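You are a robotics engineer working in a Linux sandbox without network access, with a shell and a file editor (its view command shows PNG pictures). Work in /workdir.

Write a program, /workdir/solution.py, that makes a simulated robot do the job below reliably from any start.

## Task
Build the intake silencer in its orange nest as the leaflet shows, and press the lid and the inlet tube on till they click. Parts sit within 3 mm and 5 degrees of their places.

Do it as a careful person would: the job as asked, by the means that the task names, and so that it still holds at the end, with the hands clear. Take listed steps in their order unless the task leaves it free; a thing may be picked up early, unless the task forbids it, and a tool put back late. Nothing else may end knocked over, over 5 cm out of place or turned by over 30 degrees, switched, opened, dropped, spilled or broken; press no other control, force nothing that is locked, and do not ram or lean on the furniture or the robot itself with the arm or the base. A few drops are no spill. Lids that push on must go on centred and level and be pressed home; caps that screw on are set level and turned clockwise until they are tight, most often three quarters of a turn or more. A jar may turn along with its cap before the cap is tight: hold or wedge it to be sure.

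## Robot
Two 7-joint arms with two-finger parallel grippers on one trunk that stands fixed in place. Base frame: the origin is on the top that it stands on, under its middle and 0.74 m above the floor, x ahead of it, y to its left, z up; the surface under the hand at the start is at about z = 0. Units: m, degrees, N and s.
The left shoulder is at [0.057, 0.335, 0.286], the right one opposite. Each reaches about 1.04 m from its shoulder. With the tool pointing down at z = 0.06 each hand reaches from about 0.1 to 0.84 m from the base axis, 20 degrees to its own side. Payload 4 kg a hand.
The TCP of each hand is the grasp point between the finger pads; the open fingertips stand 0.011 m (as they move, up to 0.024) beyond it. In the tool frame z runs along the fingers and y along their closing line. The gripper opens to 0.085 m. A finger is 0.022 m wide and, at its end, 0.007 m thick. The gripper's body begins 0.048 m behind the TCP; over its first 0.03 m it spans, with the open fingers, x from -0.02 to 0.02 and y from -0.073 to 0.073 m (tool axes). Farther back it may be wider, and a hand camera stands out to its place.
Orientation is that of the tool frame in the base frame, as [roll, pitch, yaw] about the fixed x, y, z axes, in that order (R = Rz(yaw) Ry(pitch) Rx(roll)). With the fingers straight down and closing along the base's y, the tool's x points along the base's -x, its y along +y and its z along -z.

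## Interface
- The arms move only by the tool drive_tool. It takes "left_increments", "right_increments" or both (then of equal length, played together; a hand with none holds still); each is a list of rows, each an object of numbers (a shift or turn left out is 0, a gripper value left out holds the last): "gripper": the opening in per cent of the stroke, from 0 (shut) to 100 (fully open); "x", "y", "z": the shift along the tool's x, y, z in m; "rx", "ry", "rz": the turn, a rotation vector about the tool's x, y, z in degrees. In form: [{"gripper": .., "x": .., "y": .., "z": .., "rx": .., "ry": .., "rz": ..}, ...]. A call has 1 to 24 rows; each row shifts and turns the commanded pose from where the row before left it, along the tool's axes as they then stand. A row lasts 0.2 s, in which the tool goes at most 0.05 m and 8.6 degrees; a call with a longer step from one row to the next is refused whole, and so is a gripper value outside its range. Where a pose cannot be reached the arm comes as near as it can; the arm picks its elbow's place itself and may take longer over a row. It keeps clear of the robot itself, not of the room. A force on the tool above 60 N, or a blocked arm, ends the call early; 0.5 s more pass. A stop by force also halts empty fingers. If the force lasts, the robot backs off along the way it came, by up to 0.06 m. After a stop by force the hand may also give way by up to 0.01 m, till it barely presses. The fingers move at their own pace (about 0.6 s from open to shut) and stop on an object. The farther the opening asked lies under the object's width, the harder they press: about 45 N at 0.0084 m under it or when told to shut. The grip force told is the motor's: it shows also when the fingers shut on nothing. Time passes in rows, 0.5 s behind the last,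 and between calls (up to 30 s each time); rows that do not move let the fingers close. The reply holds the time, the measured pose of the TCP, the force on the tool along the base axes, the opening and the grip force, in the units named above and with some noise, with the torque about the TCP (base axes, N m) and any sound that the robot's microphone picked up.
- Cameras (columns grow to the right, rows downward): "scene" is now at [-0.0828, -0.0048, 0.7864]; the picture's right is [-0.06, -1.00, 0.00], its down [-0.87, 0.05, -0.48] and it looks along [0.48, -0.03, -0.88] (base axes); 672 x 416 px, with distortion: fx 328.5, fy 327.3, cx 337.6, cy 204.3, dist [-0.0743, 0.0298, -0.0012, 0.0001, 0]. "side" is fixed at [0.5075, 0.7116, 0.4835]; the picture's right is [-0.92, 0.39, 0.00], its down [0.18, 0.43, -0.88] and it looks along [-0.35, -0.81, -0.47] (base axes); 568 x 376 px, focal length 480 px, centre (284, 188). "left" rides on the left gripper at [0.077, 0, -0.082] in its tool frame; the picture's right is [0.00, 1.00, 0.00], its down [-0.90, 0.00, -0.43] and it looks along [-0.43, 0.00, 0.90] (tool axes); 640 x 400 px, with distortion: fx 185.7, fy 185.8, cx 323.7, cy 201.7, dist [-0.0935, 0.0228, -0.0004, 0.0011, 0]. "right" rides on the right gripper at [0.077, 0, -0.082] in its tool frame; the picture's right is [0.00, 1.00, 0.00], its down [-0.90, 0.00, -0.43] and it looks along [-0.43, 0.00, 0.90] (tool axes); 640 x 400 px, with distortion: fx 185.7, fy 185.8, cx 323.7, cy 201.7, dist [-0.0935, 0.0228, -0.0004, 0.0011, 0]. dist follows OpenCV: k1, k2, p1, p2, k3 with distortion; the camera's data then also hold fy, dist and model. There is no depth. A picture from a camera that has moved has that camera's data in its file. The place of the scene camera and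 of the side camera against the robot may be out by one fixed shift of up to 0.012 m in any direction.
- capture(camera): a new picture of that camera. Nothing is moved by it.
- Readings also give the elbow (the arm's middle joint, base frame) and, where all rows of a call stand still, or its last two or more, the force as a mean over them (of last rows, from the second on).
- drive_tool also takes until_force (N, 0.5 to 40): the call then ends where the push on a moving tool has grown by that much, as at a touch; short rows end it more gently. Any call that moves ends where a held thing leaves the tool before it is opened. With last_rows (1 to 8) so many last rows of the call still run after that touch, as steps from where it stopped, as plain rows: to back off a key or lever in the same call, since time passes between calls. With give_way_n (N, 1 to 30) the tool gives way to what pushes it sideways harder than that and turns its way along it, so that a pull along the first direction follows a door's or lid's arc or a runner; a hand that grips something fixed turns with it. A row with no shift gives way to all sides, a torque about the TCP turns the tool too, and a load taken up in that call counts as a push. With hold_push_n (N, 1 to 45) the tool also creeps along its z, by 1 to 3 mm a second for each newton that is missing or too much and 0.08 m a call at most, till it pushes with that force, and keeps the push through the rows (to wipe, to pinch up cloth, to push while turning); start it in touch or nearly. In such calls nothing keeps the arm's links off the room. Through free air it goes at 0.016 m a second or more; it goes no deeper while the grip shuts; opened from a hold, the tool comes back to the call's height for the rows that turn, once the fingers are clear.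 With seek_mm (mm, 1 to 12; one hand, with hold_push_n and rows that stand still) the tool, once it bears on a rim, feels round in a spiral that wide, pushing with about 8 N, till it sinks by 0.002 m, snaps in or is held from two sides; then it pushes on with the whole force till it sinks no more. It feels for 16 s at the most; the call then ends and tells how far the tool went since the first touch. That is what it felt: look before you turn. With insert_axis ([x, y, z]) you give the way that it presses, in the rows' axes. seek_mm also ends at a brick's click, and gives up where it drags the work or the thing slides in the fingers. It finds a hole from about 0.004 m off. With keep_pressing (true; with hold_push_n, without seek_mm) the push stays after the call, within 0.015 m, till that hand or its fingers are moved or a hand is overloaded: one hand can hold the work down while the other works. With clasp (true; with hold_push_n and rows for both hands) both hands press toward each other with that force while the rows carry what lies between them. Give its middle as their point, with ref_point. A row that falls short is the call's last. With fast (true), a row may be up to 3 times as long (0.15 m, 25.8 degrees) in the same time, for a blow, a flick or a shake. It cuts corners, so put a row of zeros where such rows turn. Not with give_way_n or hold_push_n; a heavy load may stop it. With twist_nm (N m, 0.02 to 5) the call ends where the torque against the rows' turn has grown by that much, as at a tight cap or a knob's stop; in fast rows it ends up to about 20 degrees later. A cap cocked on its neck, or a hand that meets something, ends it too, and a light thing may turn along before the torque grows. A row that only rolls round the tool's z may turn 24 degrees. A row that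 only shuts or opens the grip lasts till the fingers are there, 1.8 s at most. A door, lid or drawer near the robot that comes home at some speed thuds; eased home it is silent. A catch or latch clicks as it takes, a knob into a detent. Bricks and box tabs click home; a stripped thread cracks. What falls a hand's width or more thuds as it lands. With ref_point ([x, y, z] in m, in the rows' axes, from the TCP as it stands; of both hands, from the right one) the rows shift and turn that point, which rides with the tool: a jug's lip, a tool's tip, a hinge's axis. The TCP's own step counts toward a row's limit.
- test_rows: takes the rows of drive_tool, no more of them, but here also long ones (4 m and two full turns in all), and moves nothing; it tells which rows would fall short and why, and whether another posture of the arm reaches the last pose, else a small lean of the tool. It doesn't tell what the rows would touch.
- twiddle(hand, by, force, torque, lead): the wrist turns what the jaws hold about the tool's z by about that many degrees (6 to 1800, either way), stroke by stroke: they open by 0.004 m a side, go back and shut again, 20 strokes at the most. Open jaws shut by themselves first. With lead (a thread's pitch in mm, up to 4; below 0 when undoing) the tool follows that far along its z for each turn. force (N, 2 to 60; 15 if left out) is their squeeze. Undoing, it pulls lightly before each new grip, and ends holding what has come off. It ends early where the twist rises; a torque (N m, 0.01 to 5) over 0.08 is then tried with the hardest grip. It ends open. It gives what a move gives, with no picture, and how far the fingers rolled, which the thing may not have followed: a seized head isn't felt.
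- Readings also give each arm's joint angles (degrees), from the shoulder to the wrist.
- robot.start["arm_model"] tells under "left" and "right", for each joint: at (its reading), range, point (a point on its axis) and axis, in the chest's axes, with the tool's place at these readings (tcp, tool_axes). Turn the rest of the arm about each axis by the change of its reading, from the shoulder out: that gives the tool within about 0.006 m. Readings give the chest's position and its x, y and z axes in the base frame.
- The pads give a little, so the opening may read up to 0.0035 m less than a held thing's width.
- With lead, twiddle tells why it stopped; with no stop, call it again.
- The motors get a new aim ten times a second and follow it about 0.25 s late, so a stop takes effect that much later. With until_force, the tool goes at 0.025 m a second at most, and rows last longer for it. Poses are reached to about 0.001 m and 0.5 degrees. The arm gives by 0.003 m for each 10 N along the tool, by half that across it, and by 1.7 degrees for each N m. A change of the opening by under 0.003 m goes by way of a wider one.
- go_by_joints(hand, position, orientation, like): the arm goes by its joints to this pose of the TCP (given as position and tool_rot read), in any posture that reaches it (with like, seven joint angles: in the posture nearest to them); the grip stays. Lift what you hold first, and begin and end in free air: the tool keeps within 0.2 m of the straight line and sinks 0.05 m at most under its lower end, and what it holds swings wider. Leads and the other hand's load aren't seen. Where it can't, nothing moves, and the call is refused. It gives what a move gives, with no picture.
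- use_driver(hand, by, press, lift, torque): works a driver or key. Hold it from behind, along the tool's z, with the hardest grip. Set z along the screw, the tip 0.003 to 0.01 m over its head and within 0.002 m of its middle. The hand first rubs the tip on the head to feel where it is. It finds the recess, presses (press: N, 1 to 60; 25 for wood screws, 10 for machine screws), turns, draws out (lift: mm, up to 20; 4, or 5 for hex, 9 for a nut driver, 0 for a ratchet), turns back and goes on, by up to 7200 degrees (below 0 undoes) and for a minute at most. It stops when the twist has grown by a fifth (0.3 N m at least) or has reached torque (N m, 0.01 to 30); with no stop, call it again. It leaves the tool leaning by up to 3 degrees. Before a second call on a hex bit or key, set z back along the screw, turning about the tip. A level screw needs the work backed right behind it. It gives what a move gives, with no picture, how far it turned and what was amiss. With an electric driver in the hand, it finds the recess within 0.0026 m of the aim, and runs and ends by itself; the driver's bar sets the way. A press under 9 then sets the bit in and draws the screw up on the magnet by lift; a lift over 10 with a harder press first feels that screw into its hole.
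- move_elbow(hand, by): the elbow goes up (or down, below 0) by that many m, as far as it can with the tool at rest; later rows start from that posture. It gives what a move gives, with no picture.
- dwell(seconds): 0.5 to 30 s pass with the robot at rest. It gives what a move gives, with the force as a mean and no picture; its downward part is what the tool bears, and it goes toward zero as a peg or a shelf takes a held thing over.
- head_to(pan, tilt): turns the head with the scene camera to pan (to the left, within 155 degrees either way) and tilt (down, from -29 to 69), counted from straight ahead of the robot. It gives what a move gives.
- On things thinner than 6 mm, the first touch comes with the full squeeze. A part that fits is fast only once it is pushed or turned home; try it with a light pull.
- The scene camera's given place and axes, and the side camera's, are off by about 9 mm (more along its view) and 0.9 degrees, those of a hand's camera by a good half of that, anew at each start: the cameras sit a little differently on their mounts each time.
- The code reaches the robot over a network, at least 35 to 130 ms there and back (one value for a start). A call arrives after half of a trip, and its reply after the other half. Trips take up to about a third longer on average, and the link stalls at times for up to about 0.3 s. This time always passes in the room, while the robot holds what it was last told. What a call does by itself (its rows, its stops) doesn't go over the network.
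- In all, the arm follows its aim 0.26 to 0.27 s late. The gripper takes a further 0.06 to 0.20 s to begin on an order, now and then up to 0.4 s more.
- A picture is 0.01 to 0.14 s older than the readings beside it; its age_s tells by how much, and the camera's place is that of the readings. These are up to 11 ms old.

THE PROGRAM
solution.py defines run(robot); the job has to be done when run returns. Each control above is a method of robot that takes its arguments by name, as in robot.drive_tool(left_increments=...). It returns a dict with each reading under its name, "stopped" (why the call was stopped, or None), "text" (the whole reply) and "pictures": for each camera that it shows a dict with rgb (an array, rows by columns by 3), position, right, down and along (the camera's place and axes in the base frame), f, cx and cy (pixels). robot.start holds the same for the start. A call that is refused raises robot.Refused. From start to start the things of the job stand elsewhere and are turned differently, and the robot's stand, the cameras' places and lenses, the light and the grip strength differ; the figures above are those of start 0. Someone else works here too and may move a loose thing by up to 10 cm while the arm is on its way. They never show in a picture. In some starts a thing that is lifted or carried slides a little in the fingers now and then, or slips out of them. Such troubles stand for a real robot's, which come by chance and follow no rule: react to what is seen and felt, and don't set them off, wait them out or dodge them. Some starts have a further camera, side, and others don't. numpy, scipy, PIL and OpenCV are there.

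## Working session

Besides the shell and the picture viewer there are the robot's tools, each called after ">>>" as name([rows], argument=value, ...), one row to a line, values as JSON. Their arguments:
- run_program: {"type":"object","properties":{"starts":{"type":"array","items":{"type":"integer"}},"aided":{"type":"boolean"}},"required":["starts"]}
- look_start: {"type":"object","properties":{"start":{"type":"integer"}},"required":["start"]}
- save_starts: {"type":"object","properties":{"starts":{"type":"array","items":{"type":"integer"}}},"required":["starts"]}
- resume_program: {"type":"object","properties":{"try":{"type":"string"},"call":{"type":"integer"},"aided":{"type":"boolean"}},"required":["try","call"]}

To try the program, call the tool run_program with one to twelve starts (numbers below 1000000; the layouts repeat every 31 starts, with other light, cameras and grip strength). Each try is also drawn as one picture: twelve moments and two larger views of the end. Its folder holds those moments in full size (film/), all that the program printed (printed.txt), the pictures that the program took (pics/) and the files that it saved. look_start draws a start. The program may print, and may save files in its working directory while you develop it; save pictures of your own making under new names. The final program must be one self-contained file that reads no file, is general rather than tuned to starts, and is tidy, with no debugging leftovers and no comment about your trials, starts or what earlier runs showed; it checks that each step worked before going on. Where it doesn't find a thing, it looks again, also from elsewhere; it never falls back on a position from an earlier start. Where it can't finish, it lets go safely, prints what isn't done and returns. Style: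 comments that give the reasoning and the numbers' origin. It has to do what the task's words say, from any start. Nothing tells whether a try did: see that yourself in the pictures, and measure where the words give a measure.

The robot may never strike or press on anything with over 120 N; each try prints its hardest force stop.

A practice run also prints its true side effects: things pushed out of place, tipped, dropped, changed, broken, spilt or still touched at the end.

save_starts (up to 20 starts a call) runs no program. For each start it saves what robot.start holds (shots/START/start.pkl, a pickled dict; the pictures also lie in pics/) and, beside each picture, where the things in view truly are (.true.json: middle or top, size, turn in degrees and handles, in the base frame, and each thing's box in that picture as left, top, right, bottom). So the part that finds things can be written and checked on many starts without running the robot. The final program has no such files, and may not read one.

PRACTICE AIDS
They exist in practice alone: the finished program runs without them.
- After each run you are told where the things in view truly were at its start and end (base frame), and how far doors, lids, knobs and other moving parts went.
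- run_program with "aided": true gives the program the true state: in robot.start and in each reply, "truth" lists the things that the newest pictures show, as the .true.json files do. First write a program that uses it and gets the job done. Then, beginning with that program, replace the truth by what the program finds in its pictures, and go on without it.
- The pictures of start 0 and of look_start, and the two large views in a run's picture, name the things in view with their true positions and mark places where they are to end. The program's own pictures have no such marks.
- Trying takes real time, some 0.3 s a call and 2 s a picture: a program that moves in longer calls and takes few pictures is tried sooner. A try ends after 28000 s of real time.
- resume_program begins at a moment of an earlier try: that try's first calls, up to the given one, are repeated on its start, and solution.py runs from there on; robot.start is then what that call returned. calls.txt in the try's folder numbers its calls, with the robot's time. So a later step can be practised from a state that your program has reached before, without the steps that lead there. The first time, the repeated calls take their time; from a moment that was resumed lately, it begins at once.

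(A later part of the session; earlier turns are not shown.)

View /tmp/a.png

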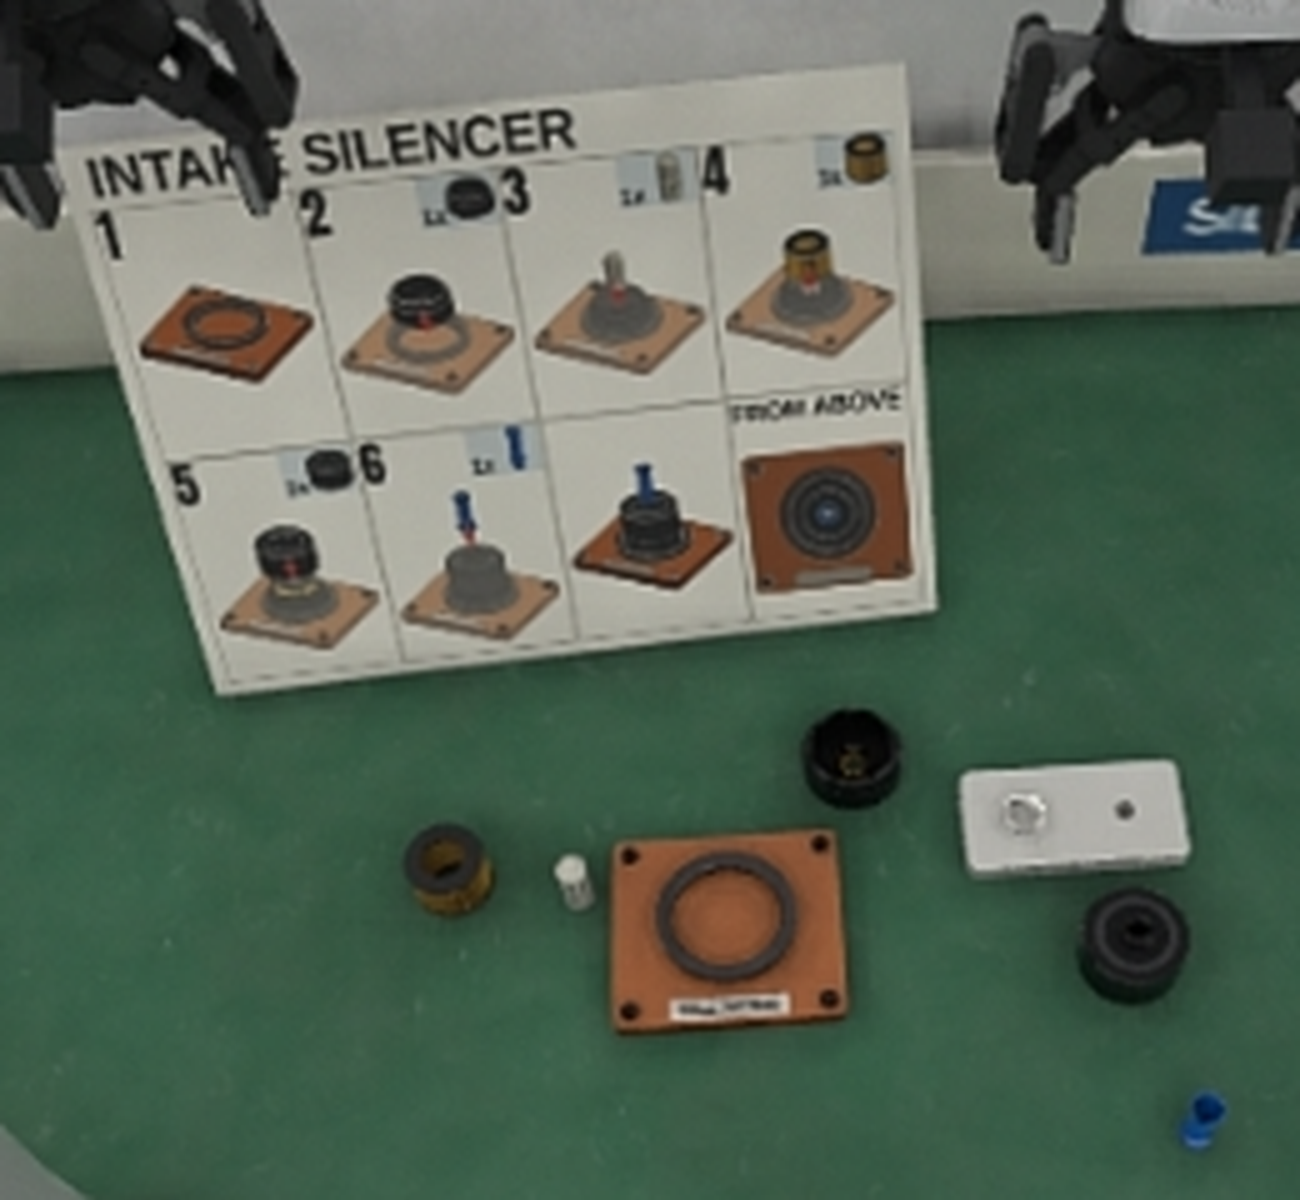

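```bash
cd /workdir; python3 -c "
import pickle, json, glob
from PIL import Image, ImageDraw
import numpy as np
for k in range(4):
    W=Image.new('RGB',(672*3,416*3))
    for i in range(9):
        s=k*9+i
        if s>30: break
        d=pickle.load(open(f'shots/{s}/start.pkl','rb'))
        im=Image.fromarray(d['pictures']['scene']['rgb'])
        ImageDraw.Draw(im).text((5,5),str(s),fill=(255,0,0))
        W.paste(im,((i%3)*672,(i//3)*416))
    W.save(f'/tmp/sheet{k}.png')
for s in range(18,31):
    d=pickle.load(open(f'shots/{s}/start.pkl','rb'))
    th={}
    for f in glob.glob(f'shots/{s}/pics/*.true.json'):
        for t in json.load(open(f))['things']: th[t['name']]=t
    print(s, list(d['pictures']), d['left_position'],  d['right_position'], d['head pan, tilt'])
    for n,t in th.items(): print('    ',n,t['centre'],t['size'],t['yaw'],t['tilt'])
"
```

```text
18 ['scene', 'right', 'left', 'side'] [0.4531, 0.3004, 0.2884] [0.4568, -0.055, 0.2819] [8.3, 62.3]
     silencer bowl [0.181, 0.124, 0.013] [0.056, 0.056, 0.025] 117.0 0
     slotted core [0.325, 0.144, 0.018] [0.016, 0.016, 0.036] -1.0 0
     pleated element [0.478, 0.168, 0.016] [0.042, 0.042, 0.031] 124.0 0
     silencer lid [0.451, 0.085, 0.019] [0.056, 0.056, 0.037] -75.0 0
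     inlet tube [0.488, 0.005, 0.023] [0.016, 0.016, 0.046] 55.0 0
     leaflet [0.64, 0.064, 0.133] [0.42, 0.193, 0.265] -95.0 0
     white peg board [0.37, -0.14, 0.009] [0.12, 0.06, 0.017] -90.0 0
19 ['scene', 'right', 'left', 'side'] [0.5104, 0.3642, 0.2744] [0.4501, -0.0945, 0.2563] [9.7, 61.5]
     silencer bowl [0.381, 0.316, 0.013] [0.056, 0.056, 0.025] -113.0 0
     slotted core [0.202, -0.032, 0.018] [0.016, 0.016, 0.036] -14.0 0
     pleated element [0.231, 0.187, 0.016] [0.042, 0.042, 0.031] 139.0 0
     silencer lid [0.446, 0.103, 0.019] [0.056, 0.056, 0.037] -20.0 0
     inlet tube [0.486, -0.158, 0.023] [0.016, 0.016, 0.046] -58.0 0
     white peg board [0.37, -0.14, 0.009] [0.12, 0.06, 0.017] -90.0 0
     leaflet [0.626, 0.12, 0.133] [0.42, 0.193, 0.265] -88.0 0
     blue elements bin [0.63, 0.67, 0.045] [0.14, 0.2, 0.09] -88.0 0
20 ['scene', 'right', 'left', 'side'] [0.5032, 0.2063, 0.2443] [0.5085, -0.1921, 0.2403] [22.9, 68.8]
     silencer bowl [0.243, 0.15, 0.013] [0.056, 0.056, 0.025] -147.0 0
     slotted core [0.408, 0.183, 0.018] [0.016, 0.016, 0.036] 111.0 0
     pleated element [0.433, -0.073, 0.016] [0.042, 0.042, 0.031] -167.0 0
     silencer lid [0.27, -0.135, 0.019] [0.056, 0.056, 0.037] -112.0 0
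     inlet tube [0.204, -0.219, 0.023] [0.016, 0.016, 0.046] 179.0 0
     leaflet [0.603, 0.043, 0.133] [0.42, 0.193, 0.265] -99.0 0
     white peg board [0.37, -0.19, 0.009] [0.12, 0.06, 0.017] -90.0 0
21 ['scene', 'right', 'left', 'side'] [0.3692, 0.0719, 0.3387] [0.4495, -0.3054, 0.3129] [-12.4, 68.8]
     silencer bowl [0.24, 0.029, 0.013] [0.056, 0.056, 0.025] 168.0 0
     slotted core [0.256, -0.122, 0.018] [0.016, 0.016, 0.036] 58.0 0
     pleated element [0.286, 0.173, 0.016] [0.042, 0.042, 0.031] 11.0 0
     silencer lid [0.17, 0.124, 0.019] [0.056, 0.056, 0.037] -139.0 0
     inlet tube [0.304, -0.414, 0.023] [0.016, 0.016, 0.046] -145.0 0
     white peg board [0.37, -0.24, 0.009] [0.12, 0.06, 0.017] -90.0 0
     leaflet [0.622, -0.049, 0.133] [0.42, 0.193, 0.265] -93.0 0
22 ['scene', 'right', 'left', 'side'] [0.4584, 0.038, 0.2482] [0.447, -0.4905, 0.2835] [-8.8, 60.9]
     silencer bowl [0.249, 0.096, 0.013] [0.056, 0.056, 0.025] 94.0 0
     slotted core [0.178, -0.005, 0.018] [0.016, 0.016, 0.036] -134.0 0
     pleated element [0.245, -0.211, 0.016] [0.042, 0.042, 0.031] -52.0 0
     silencer lid [0.123, -0.197, 0.019] [0.056, 0.056, 0.037] -95.0 0
     inlet tube [0.302, -0.23, 0.023] [0.016, 0.016, 0.046] -36.0 0
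     leaflet [0.529, 0.073, 0.133] [0.42, 0.193, 0.265] -77.0 0
     white peg board [0.37, -0.24, 0.009] [0.12, 0.06, 0.017] -90.0 0
23 ['scene', 'right', 'left', 'side'] [0.4093, 0.358, 0.2804] [0.4552, -0.0654, 0.2625] [32.4, 66.8]
     silencer bowl [0.328, 0.218, 0.013] [0.056, 0.056, 0.025] -180.0 0
     slotted core [0.397, -0.101, 0.008] [0.016, 0.016, 0.036] 121.0 90
     pleated element [0.185, 0.011, 0.016] [0.042, 0.042, 0.031] -92.0 0
     silencer lid [0.162, 0.227, 0.019] [0.056, 0.056, 0.037] 114.0 0
     inlet tube [0.424, 0.051, 0.023] [0.016, 0.016, 0.046] -31.0 0
     white peg board [0.345, -0.119, 0.009] [0.12, 0.06, 0.017] -59.0 0
     leaflet [0.616, 0.156, 0.133] [0.42, 0.193, 0.265] -96.0 0
24 ['scene', 'right', 'left', 'side'] [0.4351, 0.1487, 0.3174] [0.4251, -0.176, 0.3189] [-5.7, 68.7]
     silencer bowl [0.318, 0.246, 0.013] [0.056, 0.056, 0.025] -126.0 0
     slotted core [0.231, -0.051, 0.028] [0.016, 0.016, 0.036] 107.0 0
     pleated element [0.317, -0.044, 0.016] [0.042, 0.042, 0.031] 116.0 0
     silencer lid [0.033, -0.112, 0.019] [0.056, 0.056, 0.037] 99.0 0
     inlet tube [0.112, -0.068, 0.023] [0.016, 0.016, 0.046] 59.0 0
     leaflet [0.51, -0.042, 0.133] [0.42, 0.193, 0.265] -98.0 0
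     white peg board [0.27, -0.24, 0.009] [0.12, 0.06, 0.017] -90.0 0
25 ['scene', 'right', 'left', 'side'] [0.4439, 0.1199, 0.2866] [0.5474, -0.3963, 0.2539] [-18.0, 56.4]
     silencer bowl [0.278, 0.028, 0.013] [0.056, 0.056, 0.025] 45.0 0
     slotted core [0.408, 0.031, 0.028] [0.016, 0.016, 0.036] 113.0 0
     pleated element [0.266, -0.166, 0.016] [0.042, 0.042, 0.031] 172.0 0
     silencer lid [0.373, -0.13, 0.019] [0.056, 0.056, 0.037] 76.0 0
     inlet tube [0.485, -0.069, 0.023] [0.016, 0.016, 0.046] 142.0 0
     leaflet [0.453, 0.308, 0.133] [0.42, 0.193, 0.265] -6.0 0
     white peg board [0.59, 0.07, 0.009] [0.12, 0.06, 0.017] 0.0 0
26 ['scene', 'right', 'left', 'side'] [0.4204, 0.1862, 0.2901] [0.4487, -0.1014, 0.3175] [10.6, 58.5]
     silencer bowl [0.304, 0.233, 0.013] [0.056, 0.056, 0.025] -53.0 0
     slotted core [0.421, -0.12, 0.03] [0.016, 0.016, 0.036] -64.0 0
     pleated element [0.423, 0.11, 0.016] [0.042, 0.042, 0.031] -152.0 0
     silencer lid [0.169, 0.059, 0.019] [0.056, 0.056, 0.037] -115.0 0
     inlet tube [0.324, -0.114, 0.023] [0.016, 0.016, 0.046] -143.0 0
     leaflet [0.619, 0.012, 0.133] [0.42, 0.193, 0.265] -80.0 0
     white peg board [0.392, -0.121, 0.009] [0.12, 0.06, 0.017] -98.0 0
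27 ['scene', 'right', 'left', 'side'] [0.42, 0.3454, 0.311] [0.4575, -0.0446, 0.2445] [11.5, 60.2]
     silencer bowl [0.319, 0.378, 0.013] [0.056, 0.056, 0.025] -129.0 0
     slotted core [0.386, -0.06, 0.018] [0.016, 0.016, 0.036] 177.0 0
     pleated element [0.238, 0.145, 0.016] [0.042, 0.042, 0.031] -162.0 0
     silencer lid [0.45, 0.077, 0.019] [0.056, 0.056, 0.037] 31.0 0
     inlet tube [0.458, -0.082, 0.023] [0.016, 0.016, 0.046] -16.0 0
     leaflet [0.611, 0.09, 0.133] [0.42, 0.193, 0.265] -90.0 0
     white peg board [0.37, -0.14, 0.009] [0.12, 0.06, 0.017] -90.0 0
28 ['scene', 'right', 'left', 'side'] [0.5421, -0.0355, 0.3102] [0.4156, -0.6272, 0.3176] [-20.9, 66.4]
     silencer bowl [0.054, -0.12, 0.013] [0.056, 0.056, 0.025] 64.0 0
     slotted core [0.406, -0.003, 0.018] [0.016, 0.016, 0.036] 58.0 0
     pleated element [0.219, 0.062, 0.016] [0.042, 0.042, 0.031] 45.0 0
     silencer lid [0.33, -0.432, 0.019] [0.056, 0.056, 0.037] -179.0 0
     inlet tube [0.1, -0.216, 0.023] [0.016, 0.016, 0.046] 147.0 0
     leaflet [0.562, 0.006, 0.133] [0.42, 0.193, 0.265] -96.0 0
29 ['scene', 'right', 'left', 'side'] [0.4904, 0.3908, 0.3398] [0.3751, -0.0309, 0.2657] [11.0, 67.4]
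     silencer bowl [0.303, 0.333, 0.013] [0.056, 0.056, 0.025] -54.0 0
     slotted core [0.164, -0.11, 0.018] [0.016, 0.016, 0.036] -112.0 0
     pleated element [0.109, 0.075, 0.016] [0.042, 0.042, 0.031] 164.0 0
     silencer lid [0.141, -0.003, 0.019] [0.056, 0.056, 0.037] -113.0 0
     inlet tube [0.264, -0.004, 0.023] [0.016, 0.016, 0.046] -177.0 0
     white peg board [0.32, -0.09, 0.009] [0.12, 0.06, 0.017] -90.0 0
     leaflet [0.552, 0.08, 0.133] [0.42, 0.193, 0.265] -80.0 0
30 ['scene', 'right', 'left', 'side'] [0.4307, 0.4559, 0.2537] [0.3752, 0.0219, 0.3387] [30.7, 66.6]
     silencer bowl [0.176, 0.15, 0.013] [0.056, 0.056, 0.025] 12.0 0
     slotted core [0.291, 0.136, 0.028] [0.016, 0.016, 0.036] -147.0 0
     pleated element [0.327, 0.255, 0.016] [0.042, 0.042, 0.031] 102.0 0
     silencer lid [0.181, 0.04, 0.019] [0.056, 0.056, 0.037] 109.0 0
     inlet tube [0.433, 0.113, 0.023] [0.016, 0.016, 0.046] -48.0 0
     white peg board [0.37, -0.09, 0.009] [0.12, 0.06, 0.017] -90.0 0
     leaflet [0.64, 0.07, 0.133] [0.42, 0.193, 0.265] -93.0 0
     blue elements bin [0.63, 0.72, 0.045] [0.14, 0.2, 0.09] -88.0 0
```

View /tmp/sheet0.png

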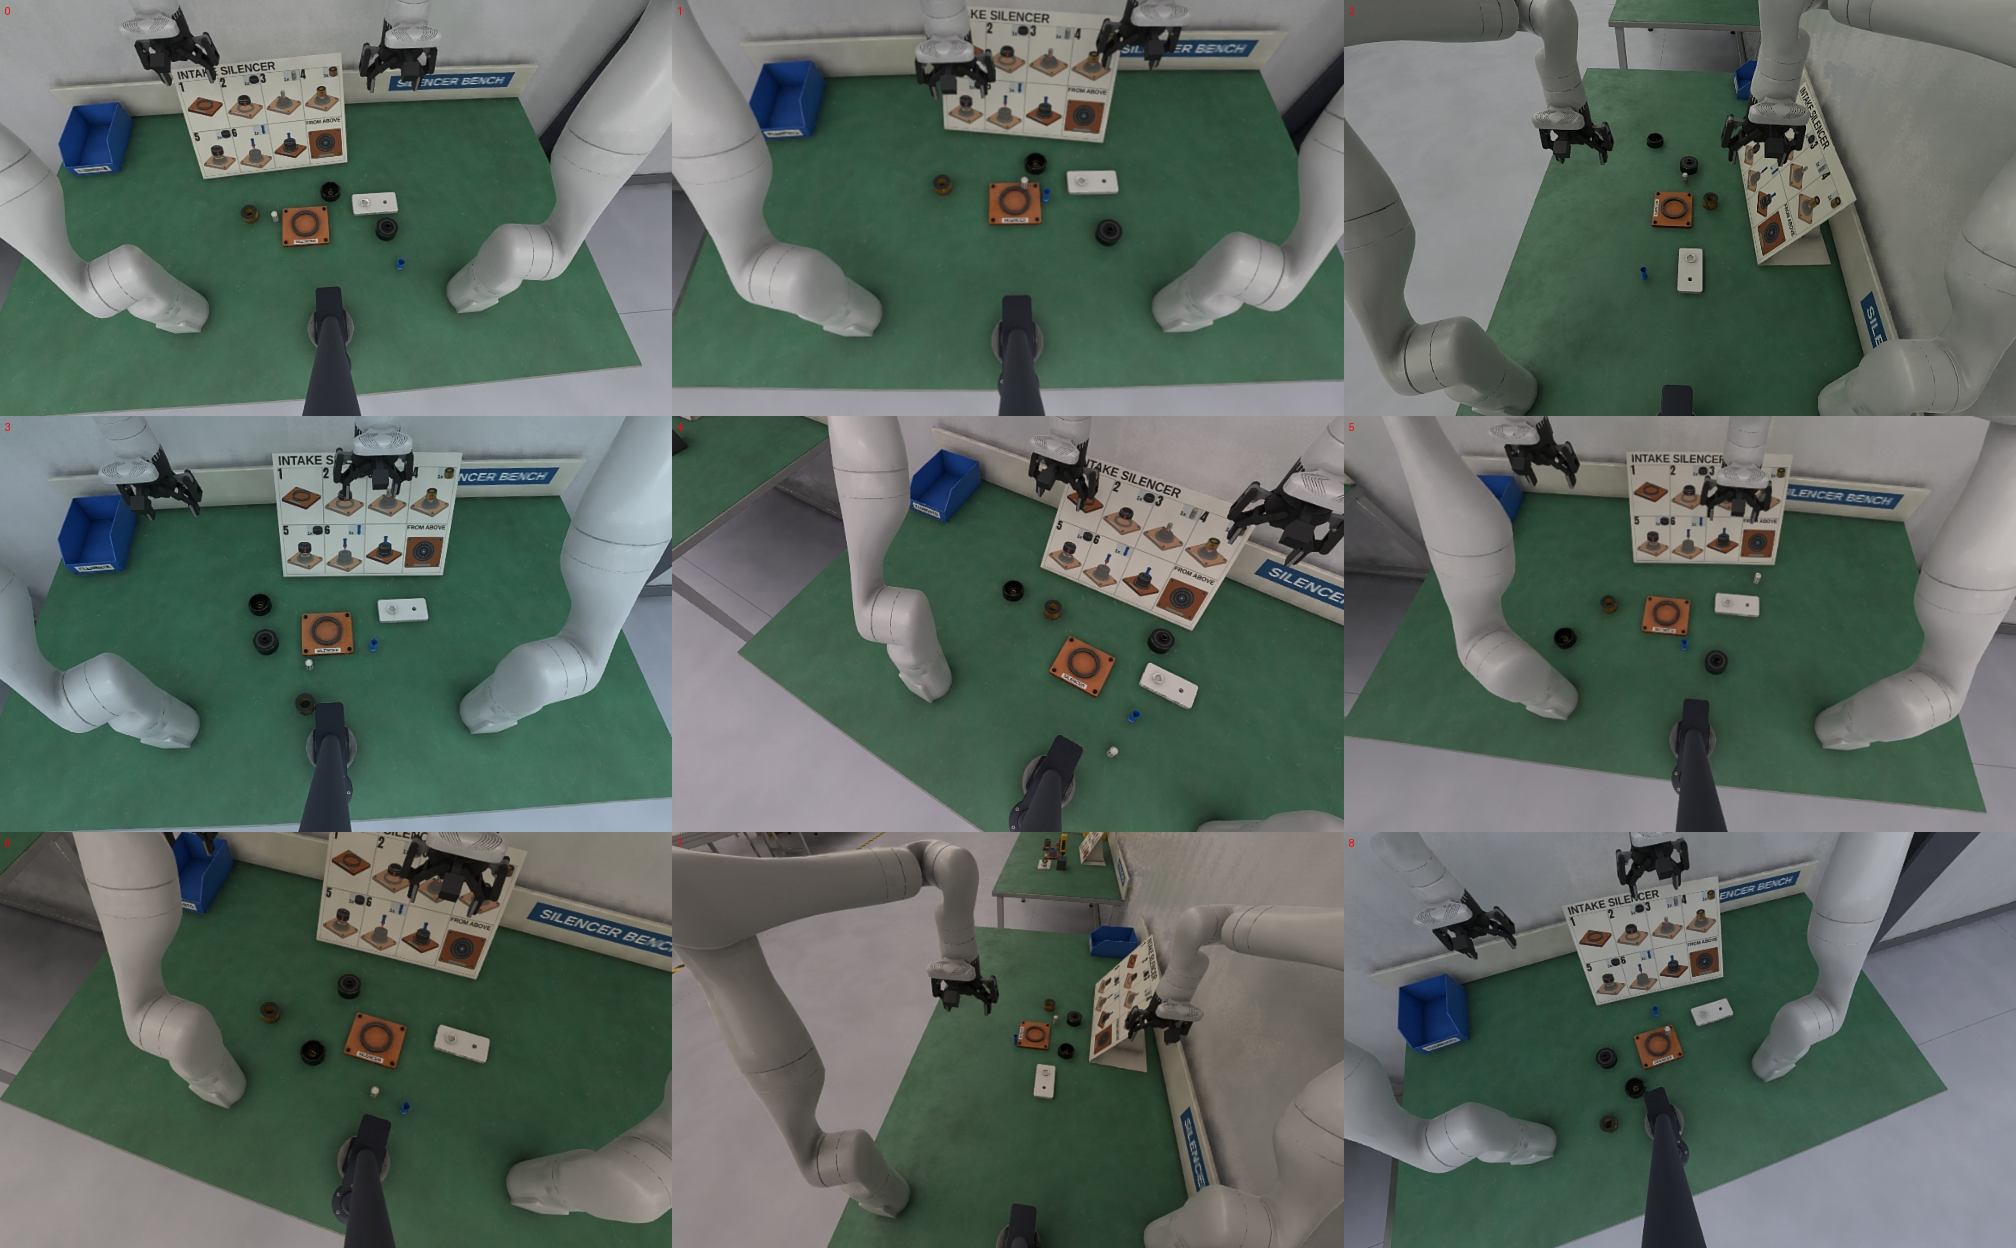

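View /tmp/sheet1.png

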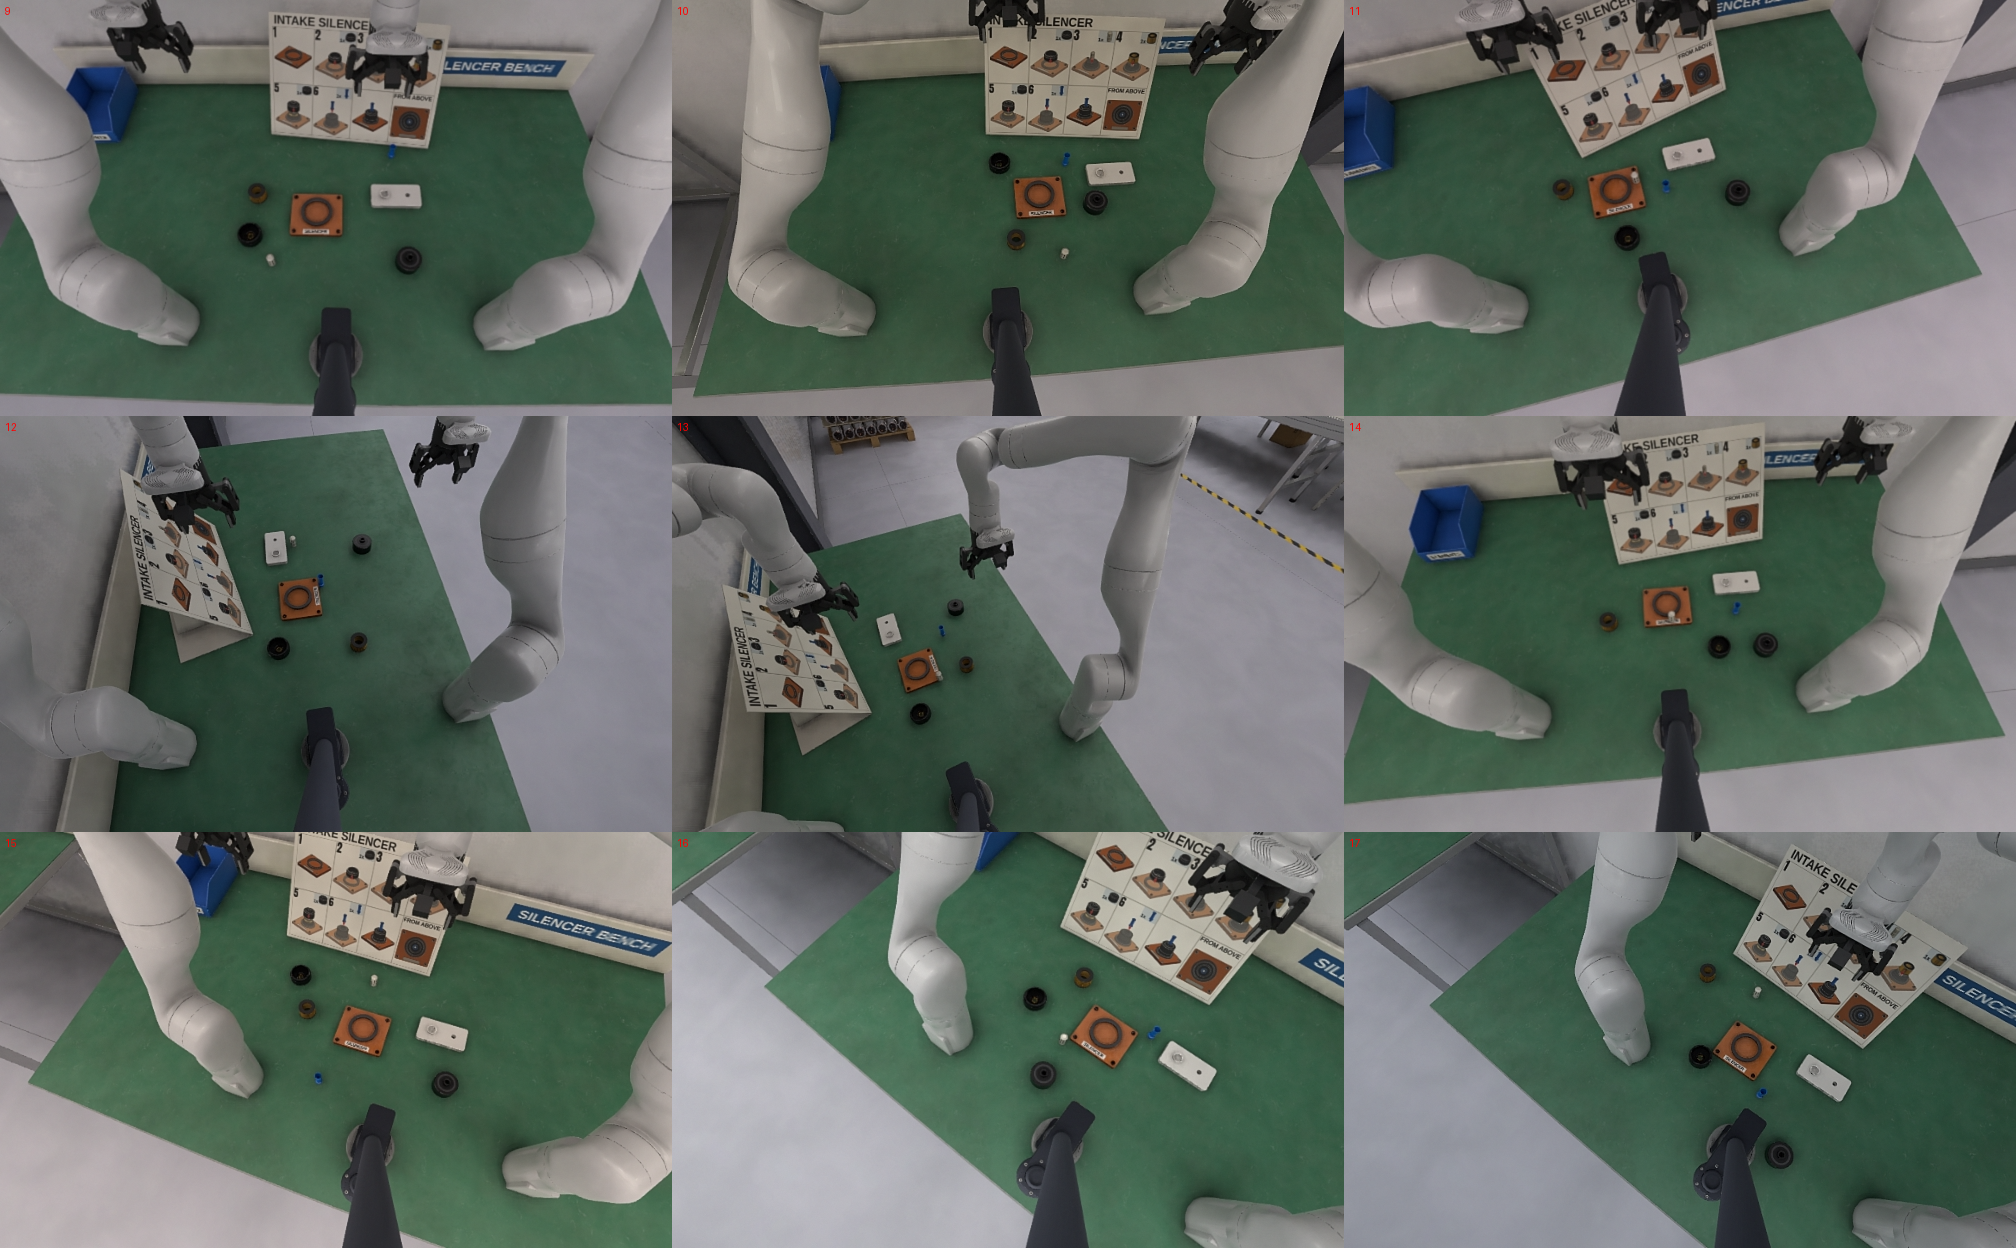

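View /tmp/sheet2.png

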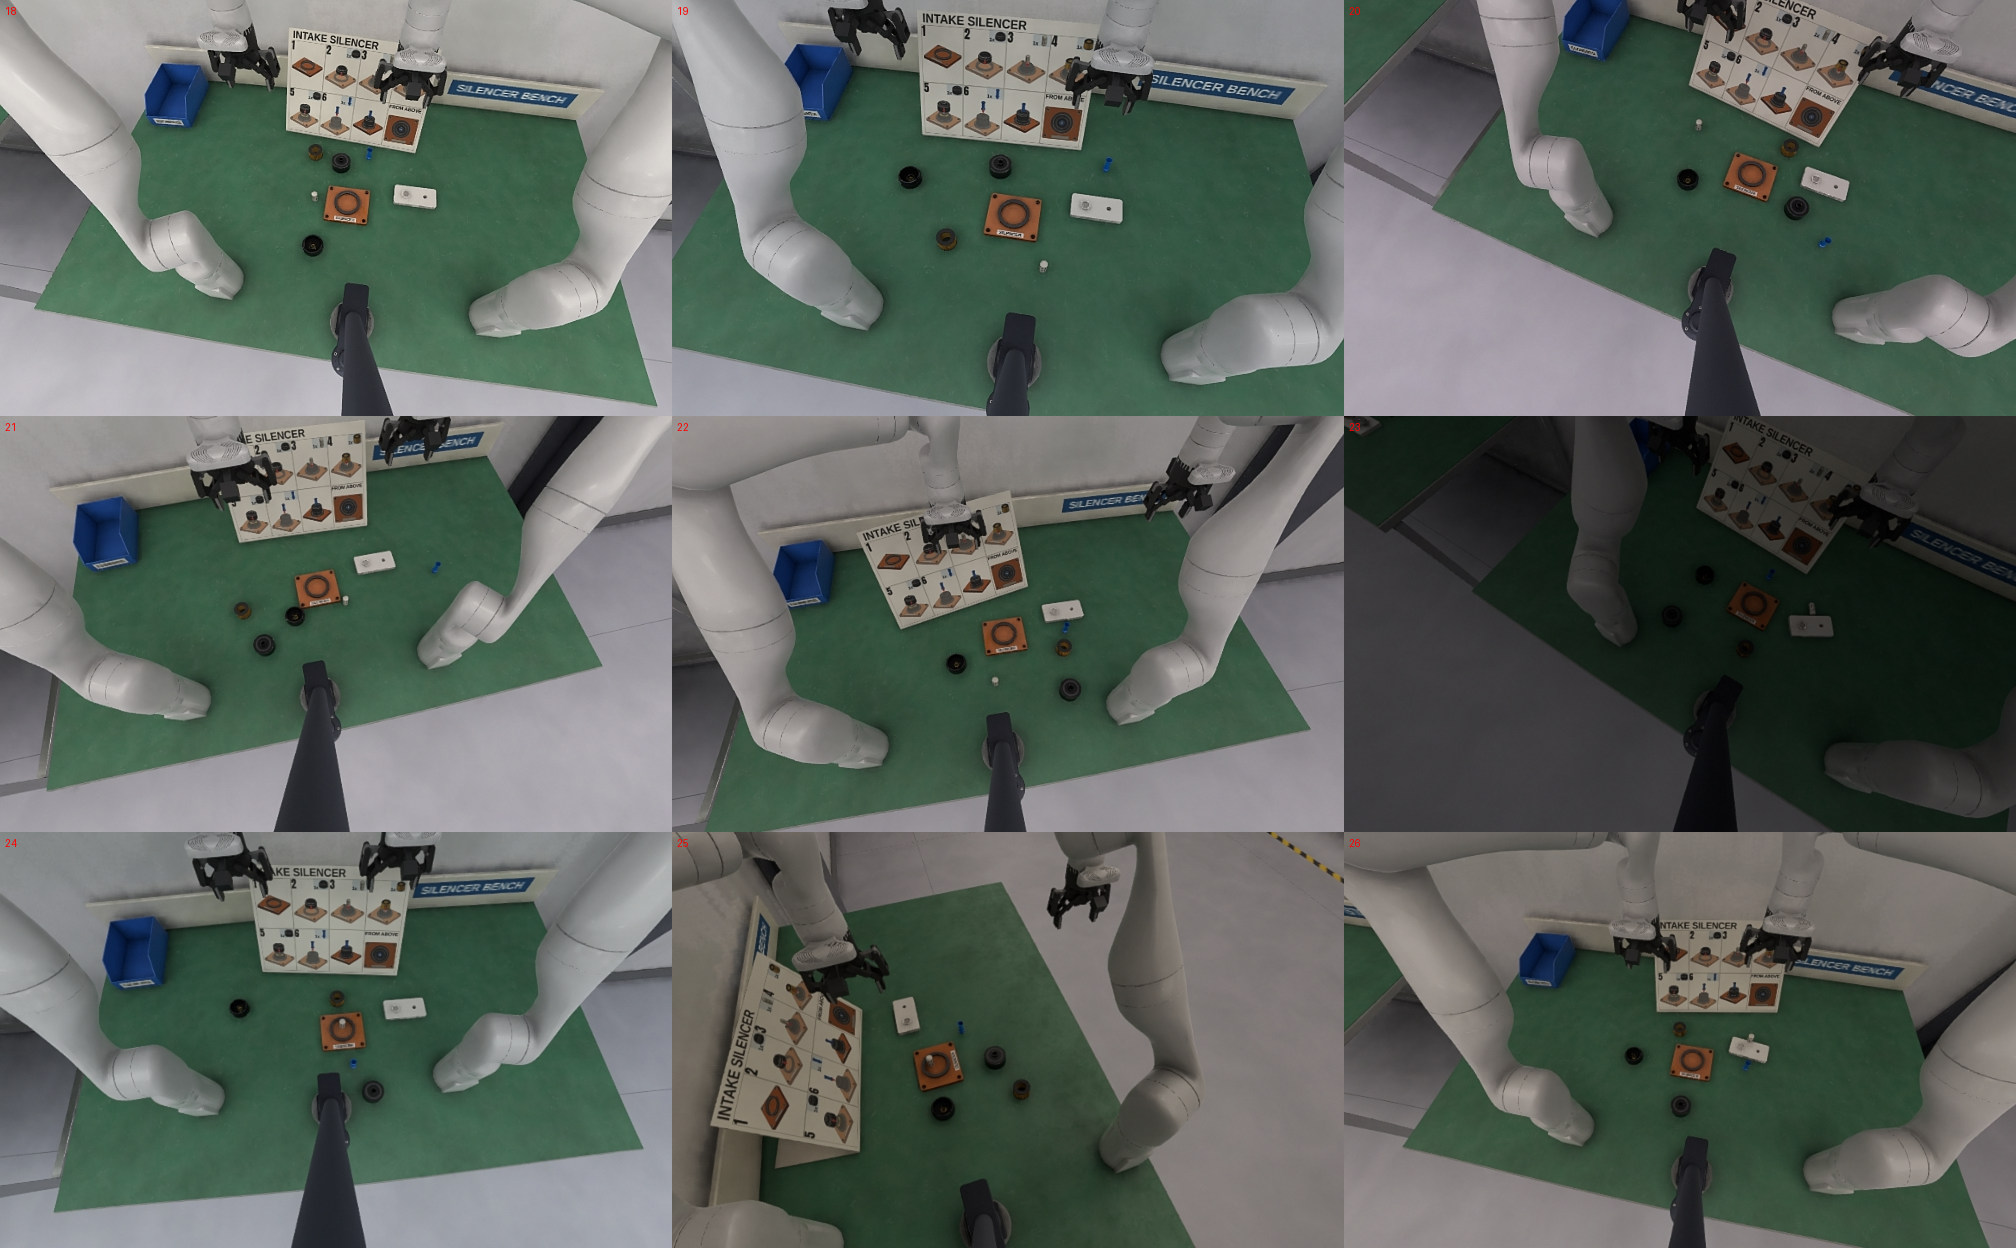

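View /tmp/sheet3.png

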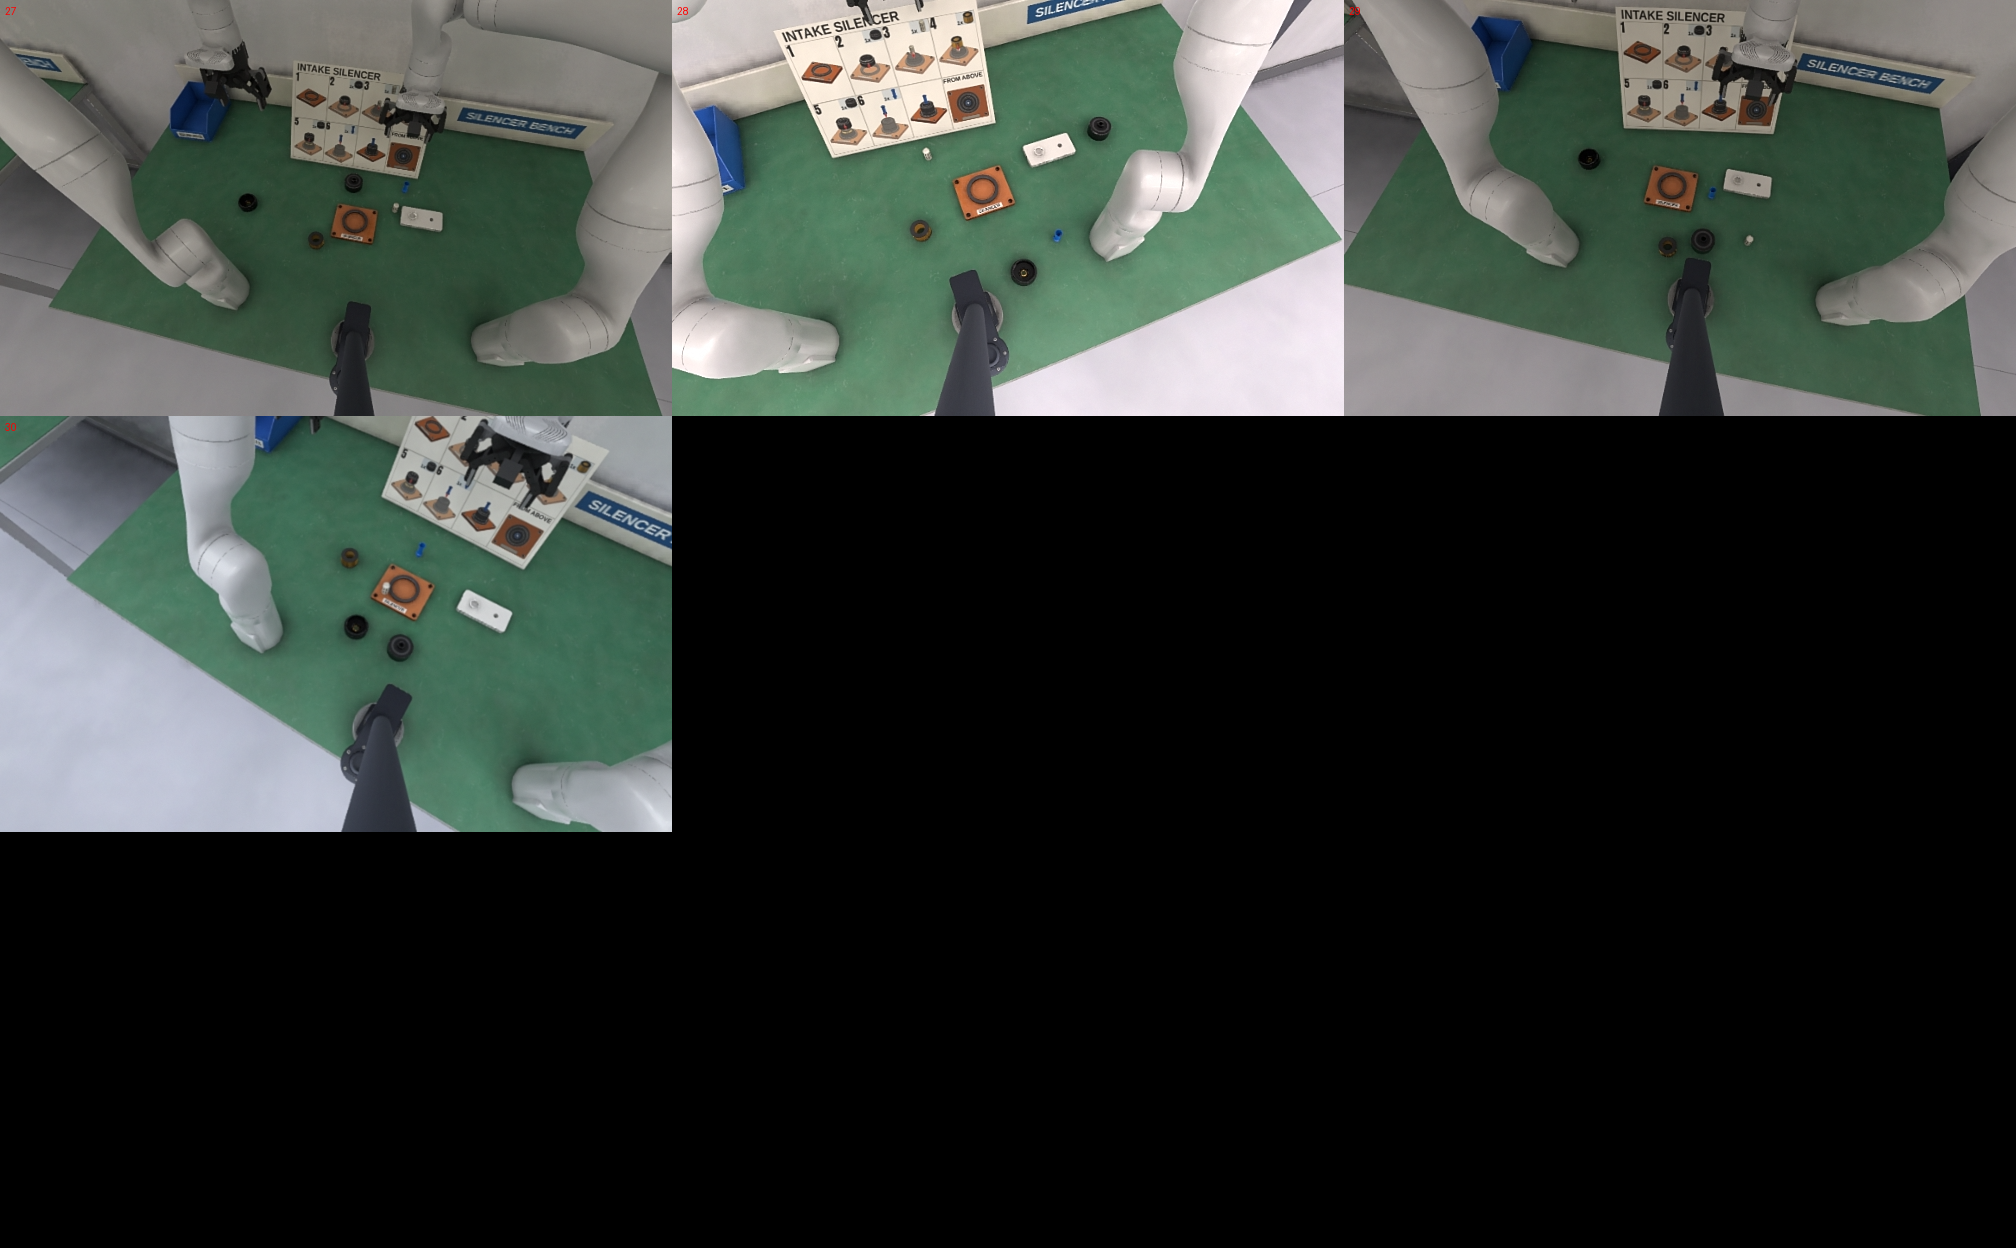

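>>> look_start(start=24)

```text
time: 0.0
left_position: [0.4351, 0.1487, 0.3174]
left_tool_rot: [-180.0, 0.0, 180.0]
left_force: [-0.2, -0.8, 0.1]
left_ft_torque: [-0.02, 0.03, 0.0]
left_finger_gap: 0.085
left_grasp_force: 0.1
left_joint angles: [-4.1, 19.8, -42.0, 85.9, 13.3, 79.4, 141.4]
left_elbow: [0.1949, 0.3481, 0.6823]
right_position: [0.4251, -0.176, 0.3189]
right_tool_rot: [179.9, 0.1, 180.0]
right_force: [0.3, -0.4, 0.0]
right_ft_torque: [0.02, -0.01, 0.03]
right_finger_gap: 0.0852
right_grasp_force: 0.2
right_joint angles: [-11.2, 17.3, -45.6, 89.3, 12.5, 78.6, 144.5]
right_elbow: [0.1789, -0.3598, 0.6871]
chest position: [0.0001, -0.0001, 0.2857]
chest axes: [[1.0, 0.0, 0.0], [0.0, 1.0, 0.0], [0.0, 0.0, 1.0]]
head pan, tilt: [-5.7, 68.7]
pictures: runs/003_start24/pics/000_scene.png, runs/003_start24/pics/000_right.png, runs/003_start24/pics/000_left.png, runs/003_start24/pics/000_side.png
```

```bash
cd /workdir; python3 -c "
import pickle, json, glob
from PIL import Image, ImageDraw
import numpy as np
d=pickle.load(open('shots/28/start.pkl','rb'))
Image.fromarray(d['pictures']['scene']['rgb']).crop((90,0,450,300)).resize((1440,1200),Image.LANCZOS).save('/tmp/a.png')
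names=set()
for f in glob.glob('shots/*/pics/*.true.json'):
    for t in json.load(open(f))['things']: names.add((t['name'],tuple(t['size']),tuple(sorted(t))))
for n in names: print(n)
"; ls; ls pics
```

```text
('blue elements bin', (0.14, 0.2, 0.09), ('box', 'centre', 'foot_top_z', 'name', 'size', 'tilt', 'yaw'))
('leaflet', (0.42, 0.193, 0.265), ('box', 'centre', 'foot_top_z', 'name', 'size', 'tilt', 'yaw'))
('silencer lid', (0.056, 0.056, 0.037), ('centre', 'foot_top_z', 'name', 'size', 'tilt', 'yaw'))
('slotted core', (0.016, 0.016, 0.036), ('centre', 'foot_top_z', 'name', 'size', 'tilt', 'yaw'))
('silencer bowl', (0.056, 0.056, 0.025), ('box', 'centre', 'foot_top_z', 'name', 'size', 'tilt', 'yaw'))
('pleated element', (0.042, 0.042, 0.031), ('box', 'centre', 'foot_top_z', 'name', 'size', 'tilt', 'yaw'))
('white peg board', (0.12, 0.06, 0.017), ('box', 'centre', 'foot_top_z', 'name', 'size', 'tilt', 'yaw'))
('blue elements bin', (0.14, 0.2, 0.09), ('centre', 'foot_top_z', 'name', 'size', 'tilt', 'yaw'))
('inlet tube', (0.016, 0.016, 0.046), ('box', 'centre', 'foot_top_z', 'name', 'size', 'tilt', 'yaw'))
('silencer bowl', (0.056, 0.056, 0.025), ('centre', 'foot_top_z', 'name', 'size', 'tilt', 'yaw'))
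('pleated element', (0.042, 0.042, 0.031), ('centre', 'foot_top_z', 'name', 'size', 'tilt', 'yaw'))
('silencer lid', (0.056, 0.056, 0.037), ('box', 'centre', 'foot_top_z', 'name', 'size', 'tilt', 'yaw'))
('slotted core', (0.016, 0.016, 0.036), ('box', 'centre', 'foot_top_z', 'name', 'size', 'tilt', 'yaw'))
('inlet tube', (0.016, 0.016, 0.046), ('centre', 'foot_top_z', 'name', 'size', 'tilt', 'yaw'))
pics
runs
shots
start0
```

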